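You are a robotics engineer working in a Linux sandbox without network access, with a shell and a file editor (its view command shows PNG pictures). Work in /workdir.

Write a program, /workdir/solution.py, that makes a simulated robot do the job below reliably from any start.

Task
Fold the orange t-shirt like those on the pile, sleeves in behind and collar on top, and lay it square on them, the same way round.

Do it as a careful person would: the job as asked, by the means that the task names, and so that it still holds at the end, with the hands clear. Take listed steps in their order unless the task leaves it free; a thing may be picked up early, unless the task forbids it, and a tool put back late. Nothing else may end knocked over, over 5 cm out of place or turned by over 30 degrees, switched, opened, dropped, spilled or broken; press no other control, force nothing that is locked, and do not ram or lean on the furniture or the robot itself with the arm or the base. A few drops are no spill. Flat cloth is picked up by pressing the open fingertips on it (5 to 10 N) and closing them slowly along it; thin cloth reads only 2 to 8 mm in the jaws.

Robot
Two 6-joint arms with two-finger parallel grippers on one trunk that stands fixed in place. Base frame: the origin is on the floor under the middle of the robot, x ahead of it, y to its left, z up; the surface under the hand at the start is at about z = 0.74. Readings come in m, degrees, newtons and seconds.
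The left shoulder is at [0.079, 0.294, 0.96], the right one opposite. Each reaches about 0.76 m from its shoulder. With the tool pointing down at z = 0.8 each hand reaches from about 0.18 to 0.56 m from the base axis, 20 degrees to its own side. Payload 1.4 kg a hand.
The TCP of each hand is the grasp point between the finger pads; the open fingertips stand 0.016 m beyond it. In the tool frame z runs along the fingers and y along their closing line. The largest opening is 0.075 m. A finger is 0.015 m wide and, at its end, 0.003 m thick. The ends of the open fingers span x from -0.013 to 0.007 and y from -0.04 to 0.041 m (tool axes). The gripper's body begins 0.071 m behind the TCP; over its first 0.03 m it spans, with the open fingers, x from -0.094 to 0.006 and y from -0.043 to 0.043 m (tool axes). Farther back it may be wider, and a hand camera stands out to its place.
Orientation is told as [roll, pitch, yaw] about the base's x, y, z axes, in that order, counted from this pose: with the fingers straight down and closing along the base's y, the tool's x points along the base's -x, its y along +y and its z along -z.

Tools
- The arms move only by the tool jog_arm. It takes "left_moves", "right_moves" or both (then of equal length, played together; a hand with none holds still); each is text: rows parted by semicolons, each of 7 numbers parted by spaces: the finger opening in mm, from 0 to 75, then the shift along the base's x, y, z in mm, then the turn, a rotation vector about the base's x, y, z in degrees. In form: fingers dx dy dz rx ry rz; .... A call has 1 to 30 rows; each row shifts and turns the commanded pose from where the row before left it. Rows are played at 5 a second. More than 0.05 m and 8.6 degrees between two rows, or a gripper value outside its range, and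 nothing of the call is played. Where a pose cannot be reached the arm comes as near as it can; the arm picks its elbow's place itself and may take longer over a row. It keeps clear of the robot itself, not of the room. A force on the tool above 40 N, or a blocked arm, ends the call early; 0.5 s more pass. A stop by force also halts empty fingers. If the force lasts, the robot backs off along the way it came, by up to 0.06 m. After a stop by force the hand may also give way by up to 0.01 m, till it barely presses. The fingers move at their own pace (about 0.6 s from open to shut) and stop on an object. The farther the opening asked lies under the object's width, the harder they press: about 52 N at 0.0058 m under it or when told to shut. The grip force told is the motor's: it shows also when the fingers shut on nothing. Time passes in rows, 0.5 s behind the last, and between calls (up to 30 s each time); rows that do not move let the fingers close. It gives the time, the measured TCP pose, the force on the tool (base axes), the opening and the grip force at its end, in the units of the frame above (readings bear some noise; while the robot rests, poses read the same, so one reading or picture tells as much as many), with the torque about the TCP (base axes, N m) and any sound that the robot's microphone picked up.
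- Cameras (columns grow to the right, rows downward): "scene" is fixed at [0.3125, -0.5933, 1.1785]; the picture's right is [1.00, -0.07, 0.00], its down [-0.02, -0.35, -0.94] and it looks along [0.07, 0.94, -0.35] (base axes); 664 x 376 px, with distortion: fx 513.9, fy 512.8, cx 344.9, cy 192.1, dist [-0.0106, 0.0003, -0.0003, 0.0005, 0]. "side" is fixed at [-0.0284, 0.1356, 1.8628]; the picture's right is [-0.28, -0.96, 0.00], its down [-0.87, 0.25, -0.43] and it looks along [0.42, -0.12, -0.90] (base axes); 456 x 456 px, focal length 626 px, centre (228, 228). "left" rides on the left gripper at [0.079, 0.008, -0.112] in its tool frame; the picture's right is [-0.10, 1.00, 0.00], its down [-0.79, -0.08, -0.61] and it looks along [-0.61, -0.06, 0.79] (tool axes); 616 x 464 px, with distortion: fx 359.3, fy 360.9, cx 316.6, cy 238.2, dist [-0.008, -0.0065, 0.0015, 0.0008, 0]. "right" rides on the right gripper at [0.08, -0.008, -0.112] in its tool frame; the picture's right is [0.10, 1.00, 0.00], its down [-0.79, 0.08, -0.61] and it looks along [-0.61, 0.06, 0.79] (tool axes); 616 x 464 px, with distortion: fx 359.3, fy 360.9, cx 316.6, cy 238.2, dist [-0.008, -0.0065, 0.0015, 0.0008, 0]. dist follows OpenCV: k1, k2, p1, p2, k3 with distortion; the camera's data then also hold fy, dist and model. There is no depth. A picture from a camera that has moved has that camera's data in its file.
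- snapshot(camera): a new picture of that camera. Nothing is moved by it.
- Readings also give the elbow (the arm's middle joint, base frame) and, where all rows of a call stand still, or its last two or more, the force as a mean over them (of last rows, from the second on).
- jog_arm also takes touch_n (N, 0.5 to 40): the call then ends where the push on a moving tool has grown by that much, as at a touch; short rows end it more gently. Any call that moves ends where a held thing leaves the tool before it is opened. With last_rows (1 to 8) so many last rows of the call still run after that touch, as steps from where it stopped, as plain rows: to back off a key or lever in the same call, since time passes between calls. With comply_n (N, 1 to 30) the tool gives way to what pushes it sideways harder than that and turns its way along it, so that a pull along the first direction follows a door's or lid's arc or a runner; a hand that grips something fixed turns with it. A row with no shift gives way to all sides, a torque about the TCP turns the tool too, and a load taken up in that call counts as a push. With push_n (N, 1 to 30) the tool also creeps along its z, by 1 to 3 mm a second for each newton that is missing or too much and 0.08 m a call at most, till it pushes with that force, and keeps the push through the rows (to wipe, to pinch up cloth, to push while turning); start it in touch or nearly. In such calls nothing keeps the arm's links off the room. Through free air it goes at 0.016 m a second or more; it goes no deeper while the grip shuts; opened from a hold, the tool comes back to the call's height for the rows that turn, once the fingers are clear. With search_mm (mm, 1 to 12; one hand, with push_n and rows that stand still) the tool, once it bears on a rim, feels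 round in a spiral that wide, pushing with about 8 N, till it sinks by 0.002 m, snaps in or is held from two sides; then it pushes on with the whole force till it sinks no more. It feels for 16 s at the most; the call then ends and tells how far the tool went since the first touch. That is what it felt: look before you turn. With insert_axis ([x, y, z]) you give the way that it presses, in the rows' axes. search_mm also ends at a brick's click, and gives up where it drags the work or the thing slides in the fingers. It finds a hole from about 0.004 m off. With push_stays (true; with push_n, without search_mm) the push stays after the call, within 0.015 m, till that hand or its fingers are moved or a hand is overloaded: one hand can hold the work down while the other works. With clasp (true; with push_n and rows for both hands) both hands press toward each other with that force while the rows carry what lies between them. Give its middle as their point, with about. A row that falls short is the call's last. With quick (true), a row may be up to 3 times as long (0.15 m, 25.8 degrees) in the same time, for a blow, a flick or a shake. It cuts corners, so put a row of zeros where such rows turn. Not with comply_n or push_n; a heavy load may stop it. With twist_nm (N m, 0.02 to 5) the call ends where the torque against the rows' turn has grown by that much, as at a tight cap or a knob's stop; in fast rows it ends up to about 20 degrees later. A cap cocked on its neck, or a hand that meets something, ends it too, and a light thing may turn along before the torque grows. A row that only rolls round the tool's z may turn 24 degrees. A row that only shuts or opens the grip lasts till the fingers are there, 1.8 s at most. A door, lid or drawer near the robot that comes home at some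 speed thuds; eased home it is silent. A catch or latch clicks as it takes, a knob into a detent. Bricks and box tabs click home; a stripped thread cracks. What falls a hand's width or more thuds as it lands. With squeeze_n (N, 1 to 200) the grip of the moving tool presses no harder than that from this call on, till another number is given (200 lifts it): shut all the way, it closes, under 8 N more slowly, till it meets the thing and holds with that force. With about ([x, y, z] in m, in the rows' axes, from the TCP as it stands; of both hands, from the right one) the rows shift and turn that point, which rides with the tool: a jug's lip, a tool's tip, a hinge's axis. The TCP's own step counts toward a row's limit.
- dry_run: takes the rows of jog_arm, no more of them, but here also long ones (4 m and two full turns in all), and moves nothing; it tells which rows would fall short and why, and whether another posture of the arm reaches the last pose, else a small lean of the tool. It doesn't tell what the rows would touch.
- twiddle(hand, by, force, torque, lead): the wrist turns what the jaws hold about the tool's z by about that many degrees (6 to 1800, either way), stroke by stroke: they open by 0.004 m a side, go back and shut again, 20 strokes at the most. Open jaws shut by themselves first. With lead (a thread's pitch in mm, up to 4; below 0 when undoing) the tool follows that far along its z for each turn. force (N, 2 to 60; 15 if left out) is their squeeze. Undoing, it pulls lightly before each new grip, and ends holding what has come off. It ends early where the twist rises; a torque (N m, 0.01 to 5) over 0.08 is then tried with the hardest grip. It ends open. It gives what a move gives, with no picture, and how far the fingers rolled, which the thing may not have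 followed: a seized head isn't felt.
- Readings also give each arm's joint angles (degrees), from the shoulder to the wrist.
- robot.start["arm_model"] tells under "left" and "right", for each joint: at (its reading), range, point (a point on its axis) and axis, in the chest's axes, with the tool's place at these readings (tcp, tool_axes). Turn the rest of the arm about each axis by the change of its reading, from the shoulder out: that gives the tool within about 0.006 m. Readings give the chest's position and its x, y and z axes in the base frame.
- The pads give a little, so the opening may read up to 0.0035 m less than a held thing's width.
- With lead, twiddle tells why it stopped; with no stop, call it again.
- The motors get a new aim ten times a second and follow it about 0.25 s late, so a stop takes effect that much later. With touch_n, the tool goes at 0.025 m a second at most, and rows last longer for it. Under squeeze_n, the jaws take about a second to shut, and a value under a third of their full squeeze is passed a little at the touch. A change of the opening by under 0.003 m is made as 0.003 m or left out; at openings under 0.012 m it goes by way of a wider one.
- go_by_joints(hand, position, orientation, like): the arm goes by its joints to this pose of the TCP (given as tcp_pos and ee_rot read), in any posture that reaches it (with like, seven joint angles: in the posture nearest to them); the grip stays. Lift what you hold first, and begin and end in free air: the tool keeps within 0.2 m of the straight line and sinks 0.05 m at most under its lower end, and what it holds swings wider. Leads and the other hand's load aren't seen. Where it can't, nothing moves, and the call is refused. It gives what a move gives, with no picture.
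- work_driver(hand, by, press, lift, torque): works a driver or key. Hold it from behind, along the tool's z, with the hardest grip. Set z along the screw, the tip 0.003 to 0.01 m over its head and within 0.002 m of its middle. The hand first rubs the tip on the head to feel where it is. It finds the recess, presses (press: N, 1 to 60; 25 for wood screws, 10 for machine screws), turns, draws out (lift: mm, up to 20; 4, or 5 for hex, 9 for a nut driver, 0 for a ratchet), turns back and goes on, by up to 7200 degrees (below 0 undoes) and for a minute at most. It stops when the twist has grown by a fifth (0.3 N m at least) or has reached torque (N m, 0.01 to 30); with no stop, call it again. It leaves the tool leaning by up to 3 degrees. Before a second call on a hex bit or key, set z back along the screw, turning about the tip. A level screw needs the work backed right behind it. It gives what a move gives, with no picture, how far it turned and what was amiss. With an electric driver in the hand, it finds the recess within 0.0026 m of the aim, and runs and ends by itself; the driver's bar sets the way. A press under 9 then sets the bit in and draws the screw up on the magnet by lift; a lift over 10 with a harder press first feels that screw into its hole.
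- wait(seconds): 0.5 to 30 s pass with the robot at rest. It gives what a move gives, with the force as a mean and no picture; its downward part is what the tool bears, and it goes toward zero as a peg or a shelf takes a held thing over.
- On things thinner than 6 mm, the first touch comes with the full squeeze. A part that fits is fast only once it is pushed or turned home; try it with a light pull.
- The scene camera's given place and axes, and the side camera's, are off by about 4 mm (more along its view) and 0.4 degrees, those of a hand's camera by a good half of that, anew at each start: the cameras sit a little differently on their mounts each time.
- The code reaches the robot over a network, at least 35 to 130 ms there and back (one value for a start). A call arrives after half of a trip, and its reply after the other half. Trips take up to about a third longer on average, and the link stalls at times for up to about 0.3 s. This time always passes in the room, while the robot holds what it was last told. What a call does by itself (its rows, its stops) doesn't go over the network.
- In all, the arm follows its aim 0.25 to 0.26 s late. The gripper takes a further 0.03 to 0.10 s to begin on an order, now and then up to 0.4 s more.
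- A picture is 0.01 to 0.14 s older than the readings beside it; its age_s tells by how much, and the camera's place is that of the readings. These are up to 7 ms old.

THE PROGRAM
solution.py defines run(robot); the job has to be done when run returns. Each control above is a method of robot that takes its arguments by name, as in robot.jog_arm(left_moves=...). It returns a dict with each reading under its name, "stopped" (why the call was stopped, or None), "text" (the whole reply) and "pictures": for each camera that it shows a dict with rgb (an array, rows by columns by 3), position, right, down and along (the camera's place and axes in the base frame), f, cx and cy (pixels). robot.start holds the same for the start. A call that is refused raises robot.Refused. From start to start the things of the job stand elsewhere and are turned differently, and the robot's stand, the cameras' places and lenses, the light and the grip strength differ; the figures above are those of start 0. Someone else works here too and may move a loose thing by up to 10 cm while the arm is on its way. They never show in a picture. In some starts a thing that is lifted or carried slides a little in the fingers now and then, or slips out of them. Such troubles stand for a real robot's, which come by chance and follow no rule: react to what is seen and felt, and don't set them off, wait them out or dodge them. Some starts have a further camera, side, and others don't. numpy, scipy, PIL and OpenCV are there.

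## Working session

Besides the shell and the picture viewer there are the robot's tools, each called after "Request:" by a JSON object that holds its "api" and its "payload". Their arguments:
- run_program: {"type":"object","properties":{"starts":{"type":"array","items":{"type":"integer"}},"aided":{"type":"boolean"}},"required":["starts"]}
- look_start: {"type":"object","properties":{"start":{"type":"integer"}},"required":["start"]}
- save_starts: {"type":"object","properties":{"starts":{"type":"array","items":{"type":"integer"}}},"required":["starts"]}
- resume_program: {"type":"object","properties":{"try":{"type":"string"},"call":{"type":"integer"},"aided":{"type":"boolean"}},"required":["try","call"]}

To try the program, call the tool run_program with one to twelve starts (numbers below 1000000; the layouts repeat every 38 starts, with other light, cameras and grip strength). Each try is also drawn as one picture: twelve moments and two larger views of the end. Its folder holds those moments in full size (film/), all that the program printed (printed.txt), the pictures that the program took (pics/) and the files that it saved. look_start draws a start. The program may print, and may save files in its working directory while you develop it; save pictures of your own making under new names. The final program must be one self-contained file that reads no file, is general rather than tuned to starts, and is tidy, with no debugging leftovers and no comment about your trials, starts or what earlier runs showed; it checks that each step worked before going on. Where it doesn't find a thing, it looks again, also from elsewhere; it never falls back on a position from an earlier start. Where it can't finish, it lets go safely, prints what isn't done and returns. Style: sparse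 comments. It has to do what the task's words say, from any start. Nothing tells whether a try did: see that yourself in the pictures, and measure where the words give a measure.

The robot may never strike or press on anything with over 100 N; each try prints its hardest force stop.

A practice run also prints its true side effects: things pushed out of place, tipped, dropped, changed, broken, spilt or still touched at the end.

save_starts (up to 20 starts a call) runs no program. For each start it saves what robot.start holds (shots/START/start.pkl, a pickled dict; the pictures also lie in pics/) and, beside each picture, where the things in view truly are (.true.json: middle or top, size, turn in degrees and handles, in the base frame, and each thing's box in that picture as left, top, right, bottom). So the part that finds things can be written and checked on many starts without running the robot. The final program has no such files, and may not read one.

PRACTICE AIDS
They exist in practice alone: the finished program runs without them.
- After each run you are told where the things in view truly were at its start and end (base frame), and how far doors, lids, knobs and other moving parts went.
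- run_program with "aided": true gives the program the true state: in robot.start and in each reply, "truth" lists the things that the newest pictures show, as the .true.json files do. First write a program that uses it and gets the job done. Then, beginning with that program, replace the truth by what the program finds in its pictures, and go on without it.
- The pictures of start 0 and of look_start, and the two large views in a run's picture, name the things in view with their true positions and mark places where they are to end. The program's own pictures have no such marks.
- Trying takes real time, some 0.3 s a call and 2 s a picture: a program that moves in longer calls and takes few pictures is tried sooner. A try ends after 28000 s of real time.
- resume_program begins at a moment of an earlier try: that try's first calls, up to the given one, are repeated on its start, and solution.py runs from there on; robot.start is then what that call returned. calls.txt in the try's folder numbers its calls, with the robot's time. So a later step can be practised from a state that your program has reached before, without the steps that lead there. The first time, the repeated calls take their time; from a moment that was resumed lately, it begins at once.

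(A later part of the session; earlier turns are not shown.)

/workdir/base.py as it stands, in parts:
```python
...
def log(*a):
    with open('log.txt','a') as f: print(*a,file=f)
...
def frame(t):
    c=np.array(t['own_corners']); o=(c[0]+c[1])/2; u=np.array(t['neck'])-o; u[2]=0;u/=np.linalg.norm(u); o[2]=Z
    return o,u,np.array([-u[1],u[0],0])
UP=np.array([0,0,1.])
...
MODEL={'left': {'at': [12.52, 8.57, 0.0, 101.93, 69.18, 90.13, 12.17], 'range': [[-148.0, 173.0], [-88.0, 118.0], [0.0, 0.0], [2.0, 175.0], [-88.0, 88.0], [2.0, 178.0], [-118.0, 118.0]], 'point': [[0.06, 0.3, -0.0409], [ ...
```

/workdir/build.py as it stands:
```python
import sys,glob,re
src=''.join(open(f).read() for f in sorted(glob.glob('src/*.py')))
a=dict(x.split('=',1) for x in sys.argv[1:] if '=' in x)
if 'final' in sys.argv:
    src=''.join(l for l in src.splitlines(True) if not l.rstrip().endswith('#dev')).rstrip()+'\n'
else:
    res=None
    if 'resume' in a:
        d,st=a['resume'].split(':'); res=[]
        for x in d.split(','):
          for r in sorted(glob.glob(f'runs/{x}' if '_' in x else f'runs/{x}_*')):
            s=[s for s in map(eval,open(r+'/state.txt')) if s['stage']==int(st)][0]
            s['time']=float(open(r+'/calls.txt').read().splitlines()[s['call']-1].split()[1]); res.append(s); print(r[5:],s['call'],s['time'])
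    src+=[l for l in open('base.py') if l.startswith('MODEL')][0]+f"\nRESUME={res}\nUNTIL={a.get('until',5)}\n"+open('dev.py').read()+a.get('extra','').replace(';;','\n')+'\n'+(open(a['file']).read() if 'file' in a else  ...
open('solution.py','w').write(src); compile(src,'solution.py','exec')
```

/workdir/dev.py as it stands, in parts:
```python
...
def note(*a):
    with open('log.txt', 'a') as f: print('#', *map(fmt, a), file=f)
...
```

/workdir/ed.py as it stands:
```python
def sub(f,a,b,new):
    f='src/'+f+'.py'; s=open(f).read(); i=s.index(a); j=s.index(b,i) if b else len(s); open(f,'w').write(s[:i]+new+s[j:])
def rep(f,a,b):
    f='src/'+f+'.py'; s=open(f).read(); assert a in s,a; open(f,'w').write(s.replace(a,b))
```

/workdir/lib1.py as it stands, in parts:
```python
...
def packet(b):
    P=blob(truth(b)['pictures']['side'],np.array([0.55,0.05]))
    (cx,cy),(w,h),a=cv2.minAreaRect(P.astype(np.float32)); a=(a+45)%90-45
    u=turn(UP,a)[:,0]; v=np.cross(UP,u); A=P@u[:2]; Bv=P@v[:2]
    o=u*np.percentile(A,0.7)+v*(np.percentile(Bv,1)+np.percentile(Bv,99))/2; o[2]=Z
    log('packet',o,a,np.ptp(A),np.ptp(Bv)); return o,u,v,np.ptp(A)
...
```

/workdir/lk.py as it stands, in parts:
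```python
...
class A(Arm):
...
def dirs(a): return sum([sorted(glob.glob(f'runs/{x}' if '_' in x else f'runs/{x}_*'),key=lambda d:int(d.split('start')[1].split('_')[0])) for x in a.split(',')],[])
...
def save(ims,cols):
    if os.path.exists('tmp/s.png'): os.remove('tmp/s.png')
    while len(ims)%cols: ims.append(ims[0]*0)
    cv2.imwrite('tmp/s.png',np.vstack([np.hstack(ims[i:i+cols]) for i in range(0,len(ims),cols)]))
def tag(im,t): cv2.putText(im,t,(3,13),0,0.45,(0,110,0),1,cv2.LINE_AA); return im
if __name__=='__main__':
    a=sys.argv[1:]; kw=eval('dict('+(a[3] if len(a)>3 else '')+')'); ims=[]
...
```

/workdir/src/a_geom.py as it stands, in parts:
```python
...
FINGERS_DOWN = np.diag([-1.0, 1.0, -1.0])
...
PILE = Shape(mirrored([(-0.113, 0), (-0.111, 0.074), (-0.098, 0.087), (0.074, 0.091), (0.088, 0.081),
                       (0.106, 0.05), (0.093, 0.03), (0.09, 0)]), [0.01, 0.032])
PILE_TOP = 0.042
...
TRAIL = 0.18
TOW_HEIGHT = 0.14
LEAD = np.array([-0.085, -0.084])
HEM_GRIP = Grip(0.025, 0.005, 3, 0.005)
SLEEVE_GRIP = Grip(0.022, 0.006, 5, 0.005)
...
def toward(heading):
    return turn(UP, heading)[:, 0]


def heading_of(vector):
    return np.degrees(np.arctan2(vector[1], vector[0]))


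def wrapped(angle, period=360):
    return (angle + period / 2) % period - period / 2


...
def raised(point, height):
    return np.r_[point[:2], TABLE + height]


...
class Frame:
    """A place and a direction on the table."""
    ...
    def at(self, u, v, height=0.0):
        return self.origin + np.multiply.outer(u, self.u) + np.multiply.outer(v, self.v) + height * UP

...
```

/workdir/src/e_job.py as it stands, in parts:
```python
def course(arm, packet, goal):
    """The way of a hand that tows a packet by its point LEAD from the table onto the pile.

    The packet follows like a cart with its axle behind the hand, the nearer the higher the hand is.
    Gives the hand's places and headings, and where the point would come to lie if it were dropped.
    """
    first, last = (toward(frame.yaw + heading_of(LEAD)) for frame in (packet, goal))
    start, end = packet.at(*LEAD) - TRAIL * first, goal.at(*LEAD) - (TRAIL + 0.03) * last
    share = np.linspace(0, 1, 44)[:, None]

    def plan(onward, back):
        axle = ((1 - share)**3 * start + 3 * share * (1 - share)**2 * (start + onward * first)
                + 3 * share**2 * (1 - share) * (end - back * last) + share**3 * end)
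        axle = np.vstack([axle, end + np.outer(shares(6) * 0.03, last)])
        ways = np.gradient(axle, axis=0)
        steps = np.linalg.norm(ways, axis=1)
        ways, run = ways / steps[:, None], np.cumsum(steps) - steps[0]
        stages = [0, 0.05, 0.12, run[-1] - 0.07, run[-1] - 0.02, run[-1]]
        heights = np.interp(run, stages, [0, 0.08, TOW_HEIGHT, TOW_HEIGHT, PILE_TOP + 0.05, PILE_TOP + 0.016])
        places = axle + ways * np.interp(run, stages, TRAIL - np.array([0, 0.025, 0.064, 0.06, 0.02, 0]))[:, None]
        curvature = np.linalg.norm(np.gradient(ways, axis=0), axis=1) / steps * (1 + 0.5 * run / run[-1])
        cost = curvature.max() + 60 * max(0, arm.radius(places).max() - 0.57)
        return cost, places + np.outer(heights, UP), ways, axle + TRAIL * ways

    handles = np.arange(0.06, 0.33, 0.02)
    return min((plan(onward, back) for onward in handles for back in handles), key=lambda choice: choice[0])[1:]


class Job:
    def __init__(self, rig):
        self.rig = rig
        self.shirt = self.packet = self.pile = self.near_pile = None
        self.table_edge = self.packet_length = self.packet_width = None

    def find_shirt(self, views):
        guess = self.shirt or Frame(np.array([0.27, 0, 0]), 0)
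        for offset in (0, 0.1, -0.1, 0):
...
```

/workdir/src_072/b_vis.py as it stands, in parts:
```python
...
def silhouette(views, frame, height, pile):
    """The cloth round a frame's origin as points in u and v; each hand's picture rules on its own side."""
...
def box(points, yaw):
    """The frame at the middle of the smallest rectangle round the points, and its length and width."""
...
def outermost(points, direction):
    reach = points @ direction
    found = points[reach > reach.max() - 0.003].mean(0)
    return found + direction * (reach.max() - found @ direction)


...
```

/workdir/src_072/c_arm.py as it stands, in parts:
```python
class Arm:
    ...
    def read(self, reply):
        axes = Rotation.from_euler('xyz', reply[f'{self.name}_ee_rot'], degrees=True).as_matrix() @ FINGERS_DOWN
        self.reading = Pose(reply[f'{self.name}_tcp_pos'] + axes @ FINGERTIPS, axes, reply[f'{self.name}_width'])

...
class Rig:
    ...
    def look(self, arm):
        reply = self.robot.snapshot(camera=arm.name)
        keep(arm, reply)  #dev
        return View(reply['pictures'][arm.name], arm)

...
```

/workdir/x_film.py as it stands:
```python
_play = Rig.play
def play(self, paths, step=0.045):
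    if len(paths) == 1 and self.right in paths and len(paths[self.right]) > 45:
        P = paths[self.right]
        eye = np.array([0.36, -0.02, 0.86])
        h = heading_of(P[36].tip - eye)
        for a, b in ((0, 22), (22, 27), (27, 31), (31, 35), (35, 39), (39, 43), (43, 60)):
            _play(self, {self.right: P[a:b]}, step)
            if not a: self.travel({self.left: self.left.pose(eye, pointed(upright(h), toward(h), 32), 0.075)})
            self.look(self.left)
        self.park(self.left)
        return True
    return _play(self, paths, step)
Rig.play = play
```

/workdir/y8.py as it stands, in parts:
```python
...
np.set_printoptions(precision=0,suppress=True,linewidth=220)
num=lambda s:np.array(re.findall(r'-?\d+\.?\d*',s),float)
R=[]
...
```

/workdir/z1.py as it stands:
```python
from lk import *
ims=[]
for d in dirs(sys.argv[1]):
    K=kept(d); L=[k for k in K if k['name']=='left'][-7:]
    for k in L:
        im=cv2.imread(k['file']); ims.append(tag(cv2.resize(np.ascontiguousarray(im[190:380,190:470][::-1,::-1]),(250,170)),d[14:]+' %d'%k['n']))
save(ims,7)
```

```bash
cd /workdir; cat runs/074_start13311/state.txt | sed -n 3p; sed -n 100,117p runs/072_start13311/calls.txt; for d in runs/074*; do echo $d $(sed -n 3p $d/state.txt | cut -c1-28); grep -E " (tow|play) " $d/log.txt | grep tow | cut -c1-120| head -8; done 2>&1 | head -60
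```

```text
{'stage': 3, 'call': 114, 'job': {'shirt': ['F', [0.2308, -0.0149, 0.74], 1.786161637878127], 'packet': ['F', [0.3123, -0.0167, 0.74], 180.0], 'pile': ['F', [0.477, -0.3808, 0.74], -21.435594001202045], 'near_pile': None, 'table_edge': 0.22583154100704966, 'packet_length': None, 'packet_width': None}, 'skew': [[0.4, -1.41, 0.39], [1.19, 1.98, -1.37]]}
100 155.4 s jog_arm
101 157.6 s jog_arm
102 160.1 s jog_arm
103 160.2 s snapshot
104 160.3 s snapshot
105 162.9 s jog_arm
106 165.1 s jog_arm
107 166.3 s jog_arm
108 169.1 s jog_arm
109 173.0 s jog_arm
110 174.0 s jog_arm
111 174.8 s jog_arm
112 175.5 s jog_arm
113 177.5 s jog_arm
114 180.9 s jog_arm
115 180.9 s snapshot
116 181.0 s snapshot
117 183.6 s jog_arm
runs/074_start13311 {'stage': 3, 'call': 114, 'j
144 215.2 play tow r [0.677 -0.310 0.880] err [-4  1  9] [-17 -34  50] F [-6  0 -1] w 0.004
147 219.9 play tow r [0.672 -0.369 0.880] err [-1  1  0] [ -9 -38  33] F [ 5 -1  1] w 0.0037
149 221.4 play tow r [0.637 -0.408 0.880] err [ 8 -1  1] [  7 -37   8] F [2 0 0] w 0.0037
151 223.0 play tow r [0.579 -0.424 0.880] err [ 7  0 -7] [ 22 -19 -23] F [ 3 -1  0] w 0.0037
153 224.9 play tow r [0.515 -0.417 0.874] err [-4  7 -9] [ 19   1 -48] F [ 6 -2  0] w 0.0034
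155 226.9 play tow r [0.441 -0.411 0.842] err [-1  5 -5] [ 19   0 -66] F [ 4 -2 -1] w 0.0034
157 229.0 play tow r [0.385 -0.428 0.798] err [ 5  2 -2] [ 19  -1 -69] F [ 5 -2 -1] w 0.0034
runs/074_start15200 {'stage': 3, 'call': 114, 'j
141 219.3 play tow r [0.625 -0.365 0.880] err [-7  1  4] [ -7 -26  38] F [-10   1  -2] w 0.0026
144 224.1 play tow r [0.607 -0.416 0.880] err [3 0 6] [  0 -29  20] F [-7  1 -2] w 0.0025
146 225.6 play tow r [0.565 -0.444 0.880] err [ 3 -1  2] [ 12 -22  -3] F [-9  4 -2] w 0.0023
148 227.5 play tow r [0.507 -0.446 0.880] err [5 3 6] [ 18  -3 -31] F [-8  4 -2] w 0.0023
150 229.2 play tow r [0.447 -0.432 0.869] err [-2  7 -7] [ 15   3 -55] F [ 5 -2 -1] w 0.0023
152 230.7 play tow r [0.383 -0.417 0.842] err [-1  6 -3] [ 14   2 -71] F [ 4 -1 -1] w 0.0023
154 232.8 play tow r [0.326 -0.430 0.798] err [4 0 2] [ 15   1 -74] F [3 0 0] w 0.0023
runs/074_start15211 {'stage': 3, 'call': 114, 'j
144 218.6 play tow r [0.671 -0.240 0.880] err [-13   4  -2] [-20 -28  65] F [-10  -1  -3] w 0.0039
147 223.2 play tow r [0.713 -0.306 0.880] err [-12   2  -3] [-26 -34  60] F [-10   1  -2] w 0.0037
149 224.7 play tow r [0.706 -0.367 0.880] err [-3  1 -3] [-18 -42  41] F [ 5 -1  1] w 0.0037
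151 227.0 play tow r [0.634 -0.411 0.880] err [  3   0 -14] [ 17 -32 -11] F [-3  2 -1] w 0.0037
153 229.3 play tow r [0.545 -0.406 0.880] err [  7   3 -13] [ 20  -3 -48] F [ 8 -4  0] w 0.0035
155 231.4 play tow r [0.438 -0.418 0.842] err [ 0  6 -6] [ 18  -1 -67] F [ 4 -2 -1] w 0.0035
157 233.5 play tow r [0.382 -0.434 0.798] err [ 4  4 -4] [ 19  -2 -69] F [ 4 -1 -1] w 0.0035
runs/074_start15237 {'stage': 3, 'call': 126, 'j
149 228.3 play tow r [0.629 -0.158 0.880] err [-7  3  1] [ -4 -32  51] F [4 1 1] w 0.0045
152 232.9 play tow r [0.648 -0.219 0.880] err [-5  1  2] [ -3 -35  41] F [0 0 0] w 0.0045
154 234.3 play tow r [0.634 -0.270 0.880] err [  1  -1 -11] [  7 -33  22] F [ 8  0 -1] w 0.0045
156 236.2 play tow r [0.583 -0.311 0.880] err [  5   1 -13] [ 20 -18  -8] F [ 9 -2  0] w 0.0042
158 238.4 play tow r [0.514 -0.325 0.880] err [-1  6 -8] [ 18   1 -36] F [ 7 -1  0] w 0.0042
160 240.4 play tow r [0.423 -0.350 0.842] err [-1  6 -4] [ 18   0 -54] F [ 5 -2  0] w 0.0042
162 242.5 play tow r [0.372 -0.378 0.798] err [2 4 0] [ 18   0 -57] F [4 0 0] w 0.0042
runs/074_start4568 {'stage': 3, 'call': 118, 'j
145 228.3 play tow r [0.693 -0.383 0.880] err [-6  3  8] [-20 -37  46] F [-2  0  1] w 0.0032
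148 233.1 play tow r [0.694 -0.452 0.880] err [-7  4  3] [-16 -43  32] F [-7  2 -1] w 0.0032
150 234.7 play tow r [0.663 -0.497 0.880] err [ 4 -1 -4] [ -1 -46   8] F [ 6 -2 -1] w 0.0032
152 236.7 play tow r [0.600 -0.517 0.880] err [  0   2 -20] [ 23 -28 -29] F [-3  2 -3] w 0.0032
154 239.0 play tow r [0.531 -0.503 0.880] err [  3   7 -18] [ 23  -2 -57] F [ 1  1 -3] w 0.003
156 241.5 play tow r [0.444 -0.490 0.842] err [ 1  7 -7] [ 19   2 -77] F [ 5 -3 -2] w 0.003
158 243.6 play tow r [0.386 -0.499 0.798] err [7 6 0] [ 20   2 -80] F [ 4 -2  1] w 0.003
runs/074_start4571 {'stage': 3, 'call': 113, 'j
138 208.7 play tow r [0.675 -0.233 0.880] err [-8  7 10] [-22 -28  68] F [-1  1  1] w 0.0028
141 213.3 play tow r [0.712 -0.297 0.880] err [-8  3 -2] [-27 -33  62] F [-8  2 -1] w 0.0028
143 214.8 play tow r [0.715 -0.358 0.880] err [-2  0  9] [-21 -43  44] F [0 0 2] w 0.0028
145 216.8 play tow r [0.641 -0.403 0.880] err [  2   1 -21] [ 18 -32 -10] F [-3  1 -3] w 0.0024
147 219.0 play tow r [0.552 -0.397 0.880] err [  6   5 -14] [ 20  -2 -48] F [ 9 -2  0] w 0.0024
149 221.1 play tow r [0.444 -0.409 0.842] err [-1  8 -8] [ 19  -1 -67] F [ 5 -2  0] w 0.0024
151 223.1 play tow r [0.389 -0.426 0.798] err [ 3  4 -4] [ 19  -2 -70] F [ 4 -2 -1] w 0.0024
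```

```bash
cd /workdir; cat x_film.py > x_fail.py; cat >> x_fail.py <<'E'
def turn_packet(self):
    cloth = silhouette([self.rig.look(arm) for arm in self.rig.arms], Frame(np.array([0.377, -0.056, 0]), 0), 0.012, self.pile)
    self.packet, (self.packet_length, self.packet_width) = box(cloth, 110)
    note('packet', self.packet, self.packet_length, self.packet_width, [outermost(cloth, toward(self.packet.yaw + a)) for a in (135, -135)])
    return cloth
Job.turn_packet = turn_packet
E
python3 build.py until=4 file=x_fail.py resume=074_start13311:3
```

```text
074_start13311 114 164.3
```

Request:
{"api": "resume_program", "payload": {"try": "072_start13311", "call": 114, "aided": true}}

```text
start 13311: the program ran to its end; ended at 233 s after 36 calls; force stops 0; side effects: none; picture: runs/075_start13311/film.png
truly, at the start (base frame, m): orange t-shirt middle [0.531, 0.111, 0.742], its own corners (two of the hem, then the upper outer ends) [[0.354, -0.113, 0.742], [0.263, 0.207, 0.742], [0.572, 0.385, 0.743], [0.71, -0.101, 0.743]], the middle of its top edge [0.726, 0.166, 0.742], 100% lying open; folded orange t-shirt middle [0.474, -0.38, 0.771], turned -112.0 degrees; folded orange t-shirt middle [0.483, -0.376, 0.75], turned -115.0 degrees
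truly, at the end (base frame, m): orange t-shirt middle [0.49, -0.396, 0.802], its own corners (two of the hem, then the upper outer ends) [[0.577, -0.402, 0.791], [0.565, -0.436, 0.791], [0.512, -0.394, 0.799], [0.507, -0.439, 0.797]], the middle of its top edge [0.585, -0.412, 0.79], 20% lying open; folded orange t-shirt middle [0.468, -0.379, 0.771], turned -110.0 degrees; folded orange t-shirt middle [0.483, -0.376, 0.75], turned -114.0 degrees
```

```bash
cd /workdir; python3 build.py final > /dev/null; grep -E "^# (packet|goal|corner)" runs/075_start13311/log.txt; sed -i 's/(250,170)/(380,260)/; s/save(ims,7)/save(ims,int(sys.argv[2]))/; s/\[-7:\]/[-7:][int(sys.argv[3]):]/' z1.py; python3 z1.py 075 4 0
```

```text
# packet <0.376 -0.064 108.5> 0.213 0.183 [[0.326 -0.192 0.740] [0.485 -0.134 0.740]]
# corner right [0.485 -0.134 0.740] [0.478 -0.133 0.740]
# goal <0.498 -0.384 -24.3>
```

View /workdir/tmp/s.png

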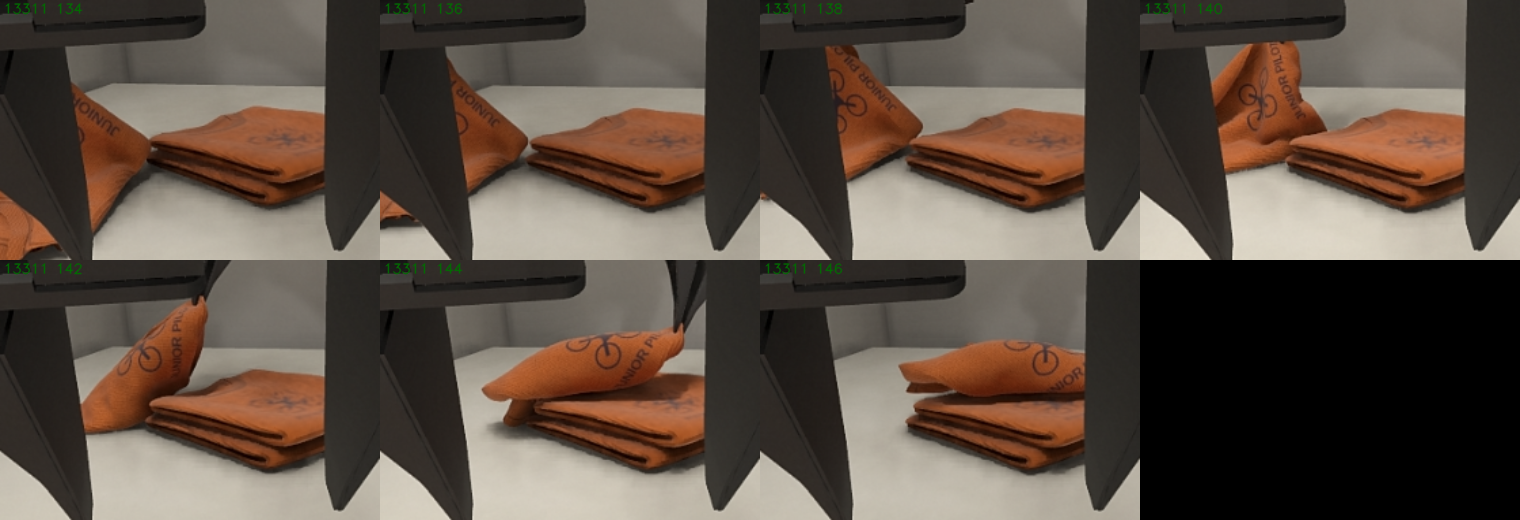

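```bash
cd /workdir; python3 - <<'E'
from ed import *
rep('e_job',"np.array([0, 0.025, 0.064, 0.06, 0.02, 0]))","np.array([0, 0.025, SLACK + 0.004, SLACK, 0.02, 0]))")
rep('a_geom',"TOW_HEIGHT = 0.14\n","TOW_HEIGHT = 0.14\nSLACK = 0.06\n")
E
python3 build.py until=4 file=x_fail.py resume=074_start13311:3 extra="TOW_HEIGHT=0.115;;SLACK=0.043"
```

```text
074_start13311 114 164.3
```

Request:
{"api": "resume_program", "payload": {"try": "072_start13311", "call": 114, "aided": true}}

```text
start 13311: the program ran to its end; ended at 234 s after 36 calls; force stops 0; side effects: none; picture: runs/076_start13311/film.png
truly, at the start (base frame, m): orange t-shirt middle [0.531, 0.111, 0.742], its own corners (two of the hem, then the upper outer ends) [[0.354, -0.113, 0.742], [0.263, 0.207, 0.742], [0.572, 0.385, 0.743], [0.71, -0.101, 0.743]], the middle of its top edge [0.726, 0.166, 0.742], 100% lying open; folded orange t-shirt middle [0.474, -0.38, 0.771], turned -112.0 degrees; folded orange t-shirt middle [0.483, -0.376, 0.75], turned -115.0 degrees
truly, at the end (base frame, m): orange t-shirt middle [0.49, -0.404, 0.802], its own corners (two of the hem, then the upper outer ends) [[0.573, -0.412, 0.789], [0.561, -0.443, 0.788], [0.513, -0.403, 0.803], [0.508, -0.447, 0.805]], the middle of its top edge [0.585, -0.417, 0.792], 20% lying open; folded orange t-shirt middle [0.461, -0.377, 0.771], turned -111.0 degrees; folded orange t-shirt middle [0.48, -0.375, 0.75], turned -115.0 degrees
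```

```bash
cd /workdir; python3 z1.py 076 4 0
```

```text
(no output)
```

View /workdir/tmp/s.png

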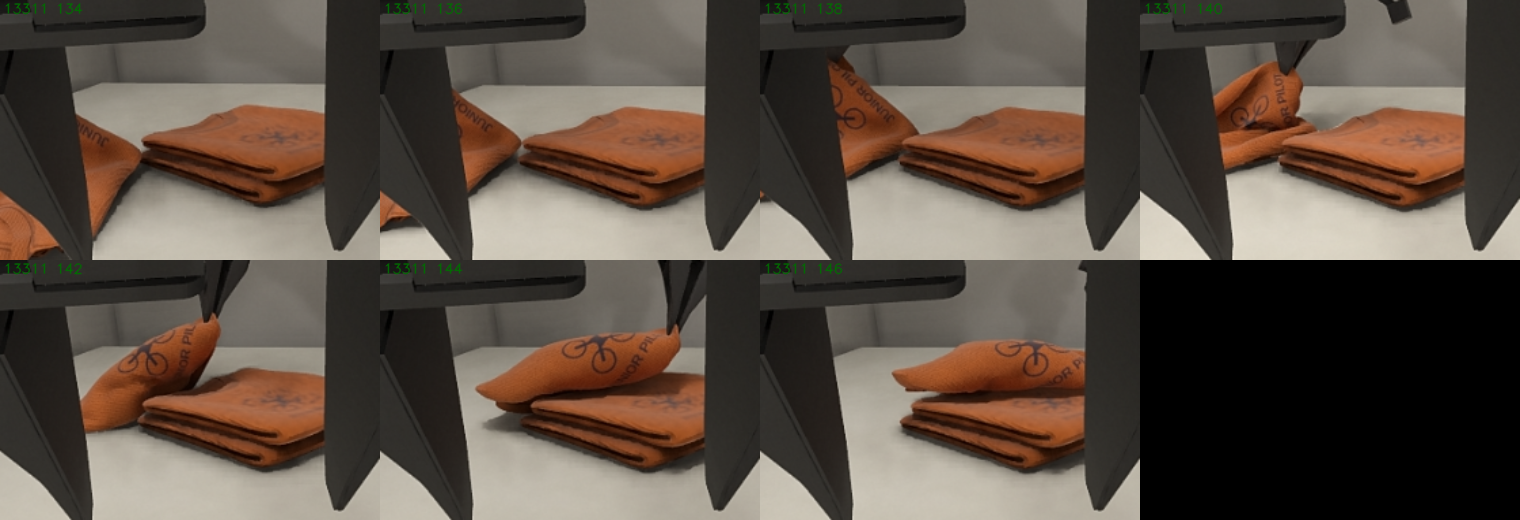

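```bash
cd /workdir; python3 build.py final >/dev/null; cat > z2.py <<'E'
from lk import *
import re
exec(open('src/e_job.py').read().split('class Job')[0])
exec([l for l in open('base.py') if l.startswith('MODEL')][0])
num=lambda s:np.array(re.findall(r'-?\d+\.?\d*',s),float)
arm=A(dict(name='right',skew=np.zeros(3),tip=UP,axes=FINGERS_DOWN)); arm.base=raised(np.array(MODEL['right']['point'][0]),0)
def cases(a):
    for d in dirs(a):
        L=[l[2:] for l in open(d+'/log.txt') if l.startswith('#')]
        try:
            p=num([l for l in L if l.startswith('packet')][-1]); g=num([l for l in L if l.startswith('goal')][-1])
        except IndexError: continue
        P=[num(l) for l in L if l.startswith('print')]
        yield d,Frame(np.r_[p[:2],0],p[2]),Frame(np.r_[g[:2],0],g[2]),P[0] if P else None
def radius(ways,drops):
    ax=drops-TRAIL*ways; return 1/(np.linalg.norm(np.diff(ways,axis=0),axis=1)/np.linalg.norm(np.diff(ax,axis=0),axis=1)).max()
def draw(p,g,pl,w,dr,t):
    im=np.full((330,260,3),255,np.uint8); px=lambda P:np.round(np.c_[(0.08-P[:,1])*400,(0.78-P[:,0])*400]).astype(np.int32)
    im=np.full((240,320,3),255,np.uint8)
    cv2.polylines(im,[px(g.at(*(PILE.outline-[0.02,0]).T)),px(p.at(*PILE.outline.T))],True,(0,140,255),1)
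    ax=dr-TRAIL*w; wing=ax+0.06*w+0.11*np.cross(w,UP)
    for P,c in ((pl,(255,0,0)),(ax,(0,0,0)),(wing,(0,0,255))): cv2.polylines(im,[px(P)],False,c,1)
    return tag(im,t)
if __name__=='__main__':
    print(arm.base); R=[]; ims=[]
    for d,p,g,P in cases(sys.argv[1]):
        pl,w,dr=course(arm,p,g); r=radius(w,dr); R.append((r,d,p,g,pl,w,dr,P))
    R.sort(key=lambda x:x[0])
    for r,d,p,g,pl,w,dr,P in R: print(d[5:].replace('_start',':'),int(d.split('start')[1])%38,'R %.3f reach %.3f yaw %.0f->%.0f'%(r,arm.radius(pl).max(),p.yaw,g.yaw),'' if P is None else 'u %.0f v %.0f yaw %.0f'%(P[1]*1000,P[2]*1000,P[3]))
    save([draw(p,g,pl,w,dr,d[5:]+' %.3f'%r) for r,d,p,g,pl,w,dr,P in R[:8]+R[8::9][:4]],4)
E
python3 z2.py 055,056,058,074,075
```

```text
[ 0.06 -0.3   0.74]
075:13311 11 R 0.046 reach 0.619 yaw 108->-24 
074:4571 11 R 0.050 reach 0.620 yaw 110->-24 u 15 v 7 yaw -4
074:15211 11 R 0.050 reach 0.614 yaw 107->-24 u 19 v -6 yaw -8
074:15200 0 R 0.058 reach 0.570 yaw 102->-30 u 31 v 3 yaw -4
074:13311 11 R 0.063 reach 0.614 yaw 117->-24 u 19 v -3 yaw -12
055:4597 37 R 0.067 reach 0.596 yaw 90->-11 u 24 v 1 yaw -5
074:4568 8 R 0.068 reach 0.651 yaw 114->-32 u 33 v -9 yaw -9
058:7608 8 R 0.070 reach 0.654 yaw 116->-31 u 30 v -6 yaw -5
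056:4597 37 R 0.071 reach 0.603 yaw 84->-11 u 29 v -4 yaw -3
074:15237 37 R 0.073 reach 0.587 yaw 86->-12 u 30 v -22 yaw -14
055:4573 13 R 0.075 reach 0.583 yaw 106->9 u 34 v 9 yaw -8
056:4560 0 R 0.076 reach 0.571 yaw 113->-30 u 24 v -3 yaw -6
058:7619 19 R 0.078 reach 0.536 yaw 106->-0 u 37 v 2 yaw -6
056:4573 13 R 0.084 reach 0.580 yaw 100->9 u 26 v -1 yaw -10
058:7606 6 R 0.085 reach 0.705 yaw 104->-25 u 11 v 8 yaw 3
055:4581 21 R 0.088 reach 0.498 yaw 77->-11 u 27 v 5 yaw 2
058:7625 25 R 0.089 reach 0.498 yaw 81->-4 u 30 v 1 yaw -0
056:4590 30 R 0.091 reach 0.514 yaw 89->22 u 21 v -11 yaw -6
058:7623 23 R 0.094 reach 0.553 yaw 104->-16 u 24 v -8 yaw -6
055:4560 0 R 0.099 reach 0.584 yaw 128->-29 u 32 v -7 yaw -11
058:7624 24 R 0.100 reach 0.604 yaw 112->-21 u 20 v -9 yaw -8
055:4575 15 R 0.107 reach 0.541 yaw 114->-23 u 22 v -8 yaw -10
055:4562 2 R 0.112 reach 0.593 yaw 104->-7 u 21 v 11 yaw -1
056:4575 15 R 0.113 reach 0.541 yaw 113->-22 u 21 v 6 yaw -4
058:7626 26 R 0.113 reach 0.498 yaw 88->4 u 16 v 5 yaw 2
058:7631 31 R 0.116 reach 0.522 yaw 115->13 u 19 v 10 yaw -2
058:7622 22 R 0.123 reach 0.616 yaw 116->-2 u 34 v -5 yaw -8
056:4565 5 R 0.129 reach 0.583 yaw 120->-2 u 35 v -9 yaw -4
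056:4569 9 R 0.135 reach 0.495 yaw 79->16 u 21 v -3 yaw -0
056:4581 21 R 0.137 reach 0.471 yaw 95->-11 u 22 v 1 yaw -2
055:4590 30 R 0.141 reach 0.522 yaw 108->21 u 26 v -16 yaw -10
056:4562 2 R 0.144 reach 0.602 yaw 115->-7 u 27 v -2 yaw -6
055:4565 5 R 0.148 reach 0.588 yaw 126->-1 u 20 v -17 yaw -4
058:7629 29 R 0.154 reach 0.547 yaw 117->12 u 26 v -4 yaw -6
058:7628 28 R 0.164 reach 0.544 yaw 105->-1 u 27 v -18 yaw -8
058:7620 20 R 0.169 reach 0.580 yaw 117->-15 u 13 v -7 yaw -4
055:4569 9 R 0.170 reach 0.493 yaw 84->16 u 47 v -29 yaw -16
056:4587 27 R 0.189 reach 0.429 yaw 86->0 u 22 v -8 yaw -2
055:4567 7 R 0.197 reach 0.593 yaw 102->12 u 24 v -23 yaw -12
056:4567 7 R 0.202 reach 0.596 yaw 104->12 u 26 v -15 yaw -8
055:4587 27 R 0.205 reach 0.425 yaw 97->1 u 15 v -8 yaw 1
055:4595 35 R 0.218 reach 0.437 yaw 104->27 u 23 v -0 yaw -0
056:4595 35 R 0.232 reach 0.418 yaw 86->26 u 18 v -5 yaw 0
```

View /workdir/tmp/s.png

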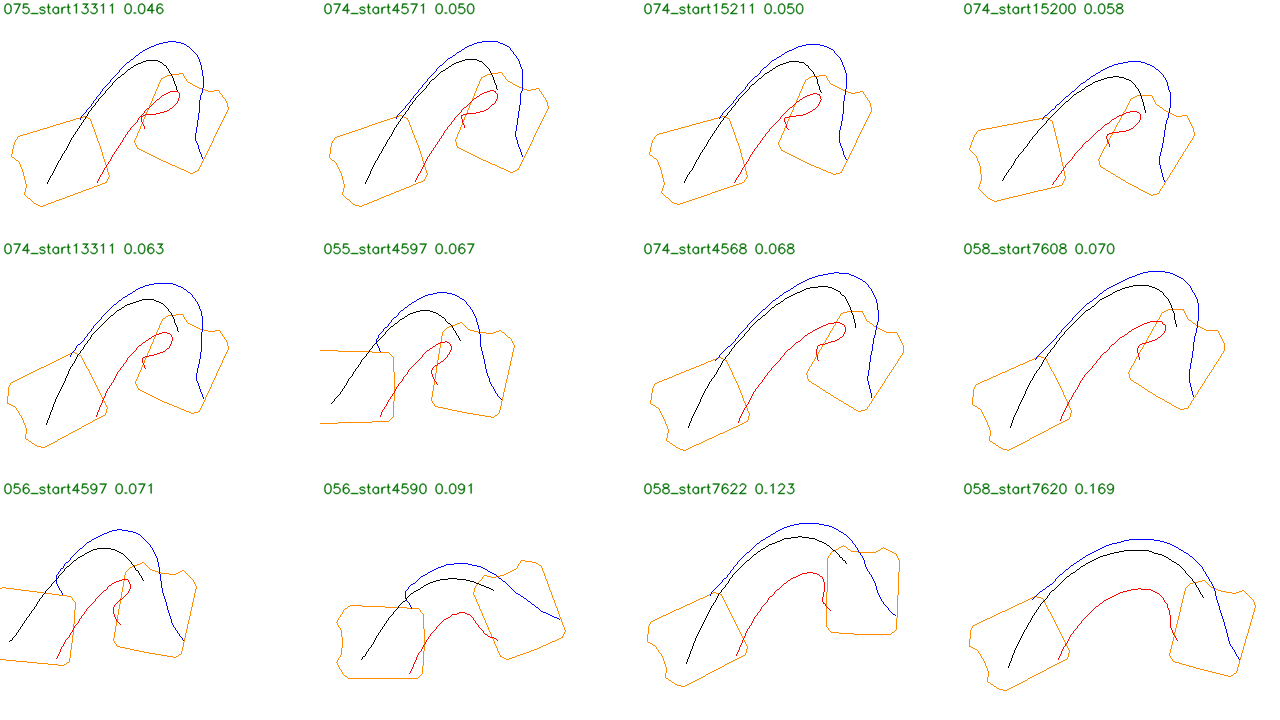

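```bash
cd /workdir; cp src_072/a_geom.py src/a_geom.py; python3 - <<'E'
s=open('src/e_job.py').read()
a=s.index("    first, last = (toward(frame.yaw"); b=s.index("class Job")
new='''    first, last = (toward(frame.yaw + heading_of(LEAD)) for frame in (packet, goal))
    start, end = packet.at(*LEAD) - TRAIL * first, goal.at(*LEAD) - TRAIL * last
    share = np.linspace(0, 1, 44)

    def plan(length, *bends):
        turns = wrapped(goal.yaw - packet.yaw) * share + 100 * np.sin(np.pi * np.outer(share, range(1, 7))) @ bends
        angles = np.radians(heading_of(first) + np.r_[turns, [turns[-1]] * 6])
        ways, steps = np.c_[np.cos(angles), np.sin(angles), 0 * angles], np.r_[0, [length / 43] * 43, [0.005] * 6]
        axle, run = start + np.cumsum(ways * steps[:, None], axis=0), np.cumsum(steps)
        stages = [0, 0.05, 0.12, run[-1] - 0.07, run[-1] - 0.02, run[-1]]
        heights = np.interp(run, stages, [0, 0.08, TOW_HEIGHT, TOW_HEIGHT, PILE_TOP + 0.05, PILE_TOP + 0.016])
        places = axle + ways * np.interp(run, stages, TRAIL - np.array([0, 0.025, 0.064, 0.06, 0.02, 0]))[:, None]
        curvature = np.diff(angles) / steps[1:] * (1 + 0.5 * run[1:] / run[-1])
        # In a tight turn the packet's inner corner stays behind, and the packet rolls over it.
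        misfit = np.r_[(curvature / 10) ** 2, 3000 * (axle[-1] - end), 10 * length,
                       REACH_COST * np.maximum(arm.radius(places) - 0.57, 0)]
        return misfit, places + np.outer(heights, UP), ways, axle + TRAIL * ways

    return plan(*least_squares(lambda x: plan(*x)[0], np.r_[0.5, np.zeros(6)]).x)[1:]


'''
open('src/e_job.py','w').write(s[:a]+new+s[b:])
E
sed -i 's/^num=/REACH_COST=float(os.environ.get("RC",40))\nnum=/' z2.py; time python3 z2.py 055,056,058,074,075 | cut -c1-60
```

```text
[ 0.06 -0.3   0.74]
058:7606 6 R 0.072 reach 0.692 yaw 104->-25 u 11 v 8 yaw 3
058:7608 8 R 0.076 reach 0.646 yaw 116->-31 u 30 v -6 yaw -5
074:4568 8 R 0.077 reach 0.643 yaw 114->-32 u 33 v -9 yaw -9
074:4571 11 R 0.082 reach 0.623 yaw 110->-24 u 15 v 7 yaw -4
075:13311 11 R 0.083 reach 0.622 yaw 108->-24 
074:13311 11 R 0.084 reach 0.619 yaw 117->-24 u 19 v -3 yaw 
074:15211 11 R 0.085 reach 0.618 yaw 107->-24 u 19 v -6 yaw 
055:4597 37 R 0.099 reach 0.597 yaw 90->-11 u 24 v 1 yaw -5
058:7624 24 R 0.100 reach 0.598 yaw 112->-21 u 20 v -9 yaw -
056:4597 37 R 0.100 reach 0.596 yaw 84->-11 u 29 v -4 yaw -3
058:7622 22 R 0.100 reach 0.604 yaw 116->-2 u 34 v -5 yaw -8
074:15237 37 R 0.105 reach 0.591 yaw 86->-12 u 30 v -22 yaw 
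074:15200 0 R 0.107 reach 0.590 yaw 102->-30 u 31 v 3 yaw -4
056:4560 0 R 0.107 reach 0.589 yaw 113->-30 u 24 v -3 yaw -6
055:4560 0 R 0.111 reach 0.586 yaw 128->-29 u 32 v -7 yaw -1
055:4573 13 R 0.115 reach 0.582 yaw 106->9 u 34 v 9 yaw -8
056:4562 2 R 0.115 reach 0.588 yaw 115->-7 u 27 v -2 yaw -6
055:4562 2 R 0.118 reach 0.586 yaw 104->-7 u 21 v 11 yaw -1
056:4573 13 R 0.120 reach 0.580 yaw 100->9 u 26 v -1 yaw -10
058:7619 19 R 0.121 reach 0.548 yaw 106->-0 u 37 v 2 yaw -6
055:4565 5 R 0.133 reach 0.580 yaw 126->-1 u 20 v -17 yaw -4
056:4565 5 R 0.135 reach 0.580 yaw 120->-2 u 35 v -9 yaw -4
058:7623 23 R 0.146 reach 0.575 yaw 104->-16 u 24 v -8 yaw -
058:7620 20 R 0.147 reach 0.575 yaw 117->-15 u 13 v -7 yaw -
058:7625 25 R 0.150 reach 0.504 yaw 81->-4 u 30 v 1 yaw -0
056:4567 7 R 0.152 reach 0.583 yaw 104->12 u 26 v -15 yaw -8
055:4567 7 R 0.152 reach 0.582 yaw 102->12 u 24 v -23 yaw -1
055:4575 15 R 0.153 reach 0.571 yaw 114->-23 u 22 v -8 yaw -
056:4575 15 R 0.155 reach 0.570 yaw 113->-22 u 21 v 6 yaw -4
058:7631 31 R 0.159 reach 0.540 yaw 115->13 u 19 v 10 yaw -2
056:4590 30 R 0.166 reach 0.514 yaw 89->22 u 21 v -11 yaw -6
055:4581 21 R 0.168 reach 0.495 yaw 77->-11 u 27 v 5 yaw 2
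056:4581 21 R 0.173 reach 0.496 yaw 95->-11 u 22 v 1 yaw -2
058:7626 26 R 0.174 reach 0.495 yaw 88->4 u 16 v 5 yaw 2
058:7628 28 R 0.175 reach 0.547 yaw 105->-1 u 27 v -18 yaw -
058:7629 29 R 0.178 reach 0.553 yaw 117->12 u 26 v -4 yaw -6
055:4590 30 R 0.180 reach 0.518 yaw 108->21 u 26 v -16 yaw -
055:4587 27 R 0.200 reach 0.425 yaw 97->1 u 15 v -8 yaw 1
056:4587 27 R 0.203 reach 0.423 yaw 86->0 u 22 v -8 yaw -2
055:4569 9 R 0.206 reach 0.488 yaw 84->16 u 47 v -29 yaw -16
056:4569 9 R 0.207 reach 0.489 yaw 79->16 u 21 v -3 yaw -0
055:4595 35 R 0.222 reach 0.440 yaw 104->27 u 23 v -0 yaw -0
056:4595 35 R 0.237 reach 0.420 yaw 86->26 u 18 v -5 yaw 0
real	0m2.340s
user	0m1.832s
sys	0m0.180s
```

View /workdir/tmp/s.png

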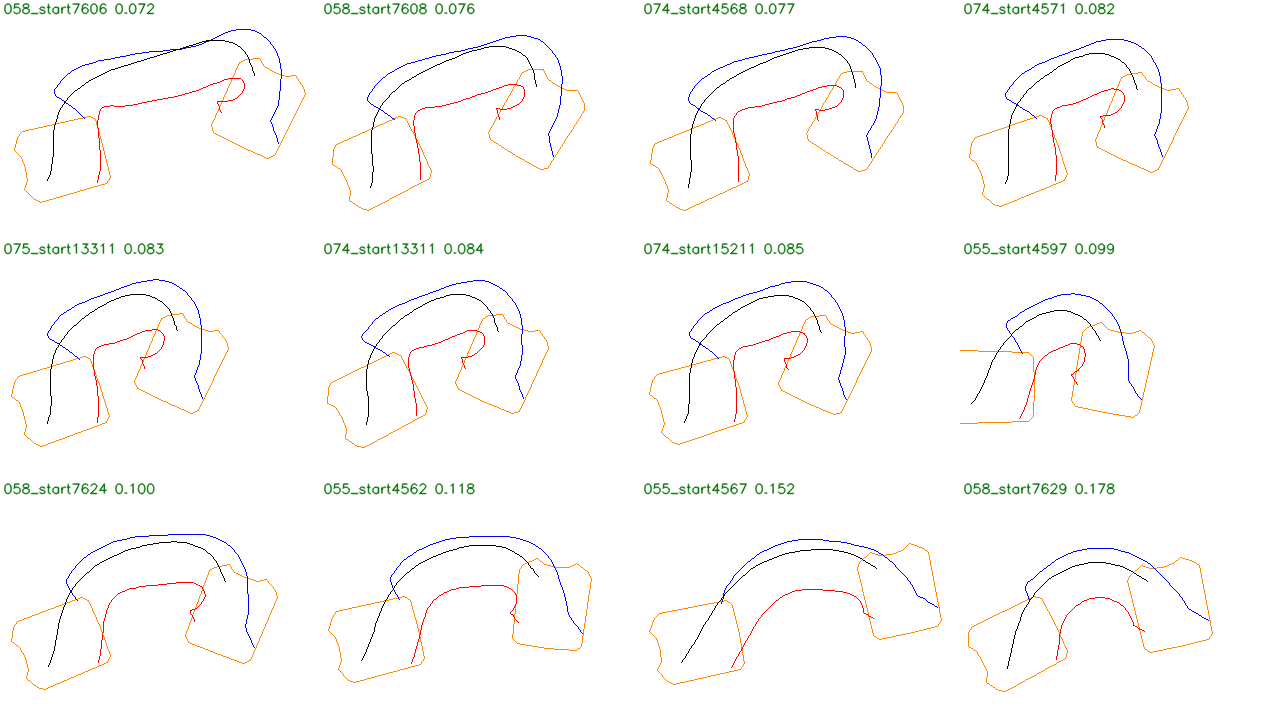

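```bash
cd /workdir; python3 - <<'E'
from ed import *
rep('e_job',"""        misfit = np.r_[(curvature / 10) ** 2, 3000 * (axle[-1] - end), 10 * length,
                       REACH_COST * np.maximum(arm.radius(places) - 0.57, 0)]""","""        misfit = np.r_[(curvature / 10) ** 2, np.maximum(curvature / LEFT, 0), np.diff(curvature[:43]) / SMOOTH, 10 * length,
                       3000 * (axle[-1] - end), REACH_COST * np.maximum(arm.radius(places) - LIMIT, 0)]""")
E
sed -i 's/^REACH_COST=.*/REACH_COST,LEFT,SMOOTH,LIMIT=eval(os.environ.get("RC","30,3,3,0.59"))/' z2.py; RC=30,3,2,0.595 python3 z2.py 055,056,058,074,075 | cut -c1-60 | head -24
```

```text
[ 0.06 -0.3   0.74]
058:7606 6 R 0.087 reach 0.691 yaw 104->-25 u 11 v 8 yaw 3
058:7608 8 R 0.091 reach 0.655 yaw 116->-31 u 30 v -6 yaw -5
074:4568 8 R 0.092 reach 0.653 yaw 114->-32 u 33 v -9 yaw -9
074:4571 11 R 0.099 reach 0.642 yaw 110->-24 u 15 v 7 yaw -4
075:13311 11 R 0.100 reach 0.641 yaw 108->-24 
074:13311 11 R 0.101 reach 0.638 yaw 117->-24 u 19 v -3 yaw 
074:15211 11 R 0.102 reach 0.637 yaw 107->-24 u 19 v -6 yaw 
055:4597 37 R 0.109 reach 0.616 yaw 90->-11 u 24 v 1 yaw -5
056:4597 37 R 0.110 reach 0.615 yaw 84->-11 u 29 v -4 yaw -3
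074:15237 37 R 0.113 reach 0.609 yaw 86->-12 u 30 v -22 yaw 
055:4573 13 R 0.114 reach 0.587 yaw 106->9 u 34 v 9 yaw -8
056:4573 13 R 0.117 reach 0.584 yaw 100->9 u 26 v -1 yaw -10
074:15200 0 R 0.120 reach 0.613 yaw 102->-30 u 31 v 3 yaw -4
058:7619 19 R 0.120 reach 0.537 yaw 106->-0 u 37 v 2 yaw -6
058:7624 24 R 0.124 reach 0.615 yaw 112->-21 u 20 v -9 yaw -
056:4560 0 R 0.124 reach 0.613 yaw 113->-30 u 24 v -3 yaw -6
058:7622 22 R 0.128 reach 0.617 yaw 116->-2 u 34 v -5 yaw -8
055:4560 0 R 0.130 reach 0.609 yaw 128->-29 u 32 v -7 yaw -1
058:7625 25 R 0.134 reach 0.493 yaw 81->-4 u 30 v 1 yaw -0
058:7631 31 R 0.143 reach 0.537 yaw 115->13 u 19 v 10 yaw -2
058:7623 23 R 0.143 reach 0.581 yaw 104->-16 u 24 v -8 yaw -
055:4581 21 R 0.145 reach 0.486 yaw 77->-11 u 27 v 5 yaw 2
056:4590 30 R 0.145 reach 0.513 yaw 89->22 u 21 v -11 yaw -6
```

View /workdir/tmp/s.png

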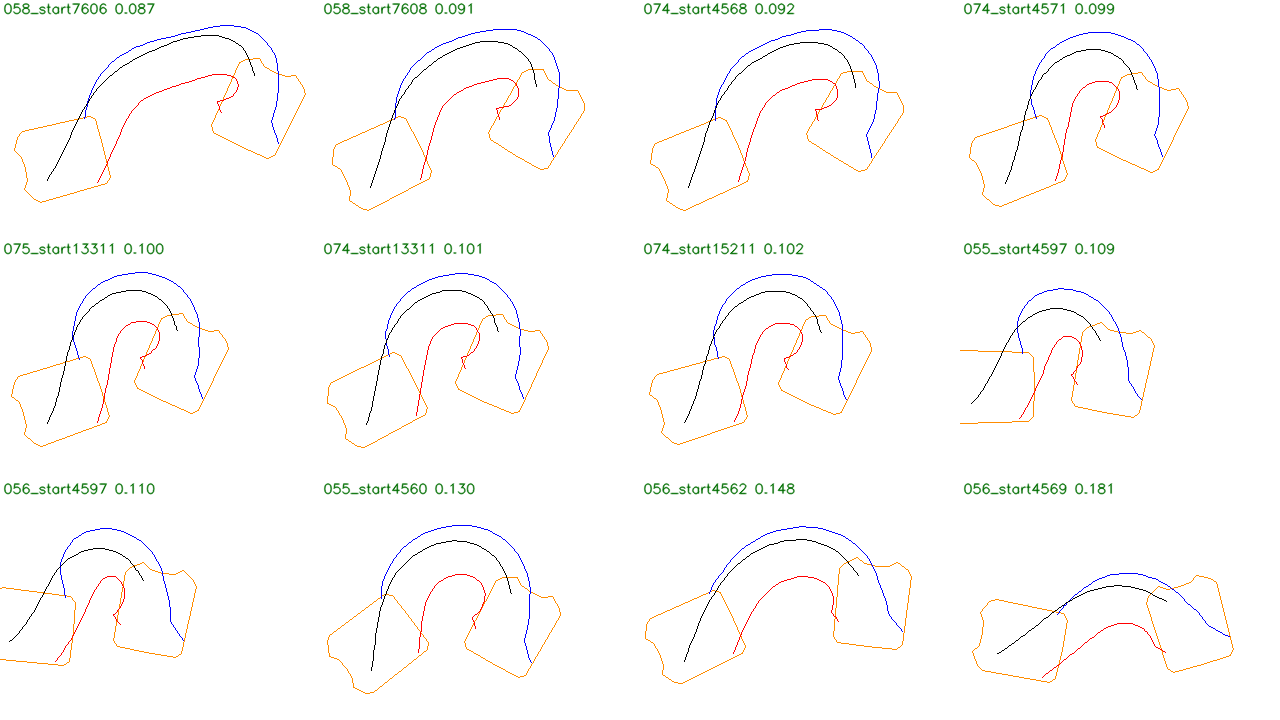

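```bash
cd /workdir; python3 - <<'E'
s=open('src/e_job.py').read()
a=s.index("        curvature = np.diff(angles)"); b=s.index("        return misfit, places")
s=s[:a]+'''        curvature = np.diff(angles) / steps[1:] * (1 + 0.5 * run[1:] / run[-1])
        # In a tight turn the packet's inner corner would stay behind, and the packet would roll over it.
        misfit = np.r_[(curvature / 10) ** 2, np.maximum(curvature, 0) / 3, np.diff(curvature[:43]) / 2, 10 * length,
                       3000 * (axle[-1] - end), 30 * np.maximum(arm.radius(places) - 0.595, 0)]
'''+s[b:]
open('src/e_job.py','w').write(s)
E
python3 build.py until=4 file=x_fail.py resume=074_start13311:3
```

```text
074_start13311 114 164.3
```

Request:
{"api": "resume_program", "payload": {"try": "072_start13311", "call": 114, "aided": true}}

```text
start 13311: the program ran to its end; ended at 235 s after 37 calls; force stops 0; side effects: none; picture: runs/077_start13311/film.png
truly, at the start (base frame, m): orange t-shirt middle [0.531, 0.111, 0.742], its own corners (two of the hem, then the upper outer ends) [[0.354, -0.113, 0.742], [0.263, 0.207, 0.742], [0.572, 0.385, 0.743], [0.71, -0.101, 0.743]], the middle of its top edge [0.726, 0.166, 0.742], 100% lying open; folded orange t-shirt middle [0.474, -0.38, 0.771], turned -112.0 degrees; folded orange t-shirt middle [0.483, -0.376, 0.75], turned -115.0 degrees
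truly, at the end (base frame, m): orange t-shirt middle [0.494, -0.414, 0.795], its own corners (two of the hem, then the upper outer ends) [[0.574, -0.463, 0.784], [0.557, -0.485, 0.784], [0.521, -0.429, 0.787], [0.502, -0.472, 0.796]], the middle of its top edge [0.578, -0.472, 0.782], 24% lying open; folded orange t-shirt middle [0.473, -0.379, 0.771], turned -111.0 degrees; folded orange t-shirt middle [0.483, -0.376, 0.75], turned -115.0 degrees
```

```bash
cd /workdir; python3 z1.py 077 4 0; grep -E "^#" runs/077*/log.txt | cut -c1-150
```

```text
# packet <0.376 -0.064 108.5> 0.213 0.182 [[0.326 -0.192 0.740] [0.485 -0.134 0.740]]
# pile <0.478 -0.383 -21.3> 0.986 err [ 4.5 -1.3  0.7]
# close <0.478 -0.382 -21.0> 0.973 err [ 4.5 -0.1  1. ]
# corner right [0.485 -0.134 0.740] [0.479 -0.133 0.740]
# goal <0.499 -0.384 -24.3>
# STAGE 4 call 150 {'centre': [0.494, -0.414, 0.795], 'corners': [[0.38, -0.417, 0.807], [0.53, -0.518, 0.764], [0.618, -0.393, 0.804], [0.48, -0.313,
```

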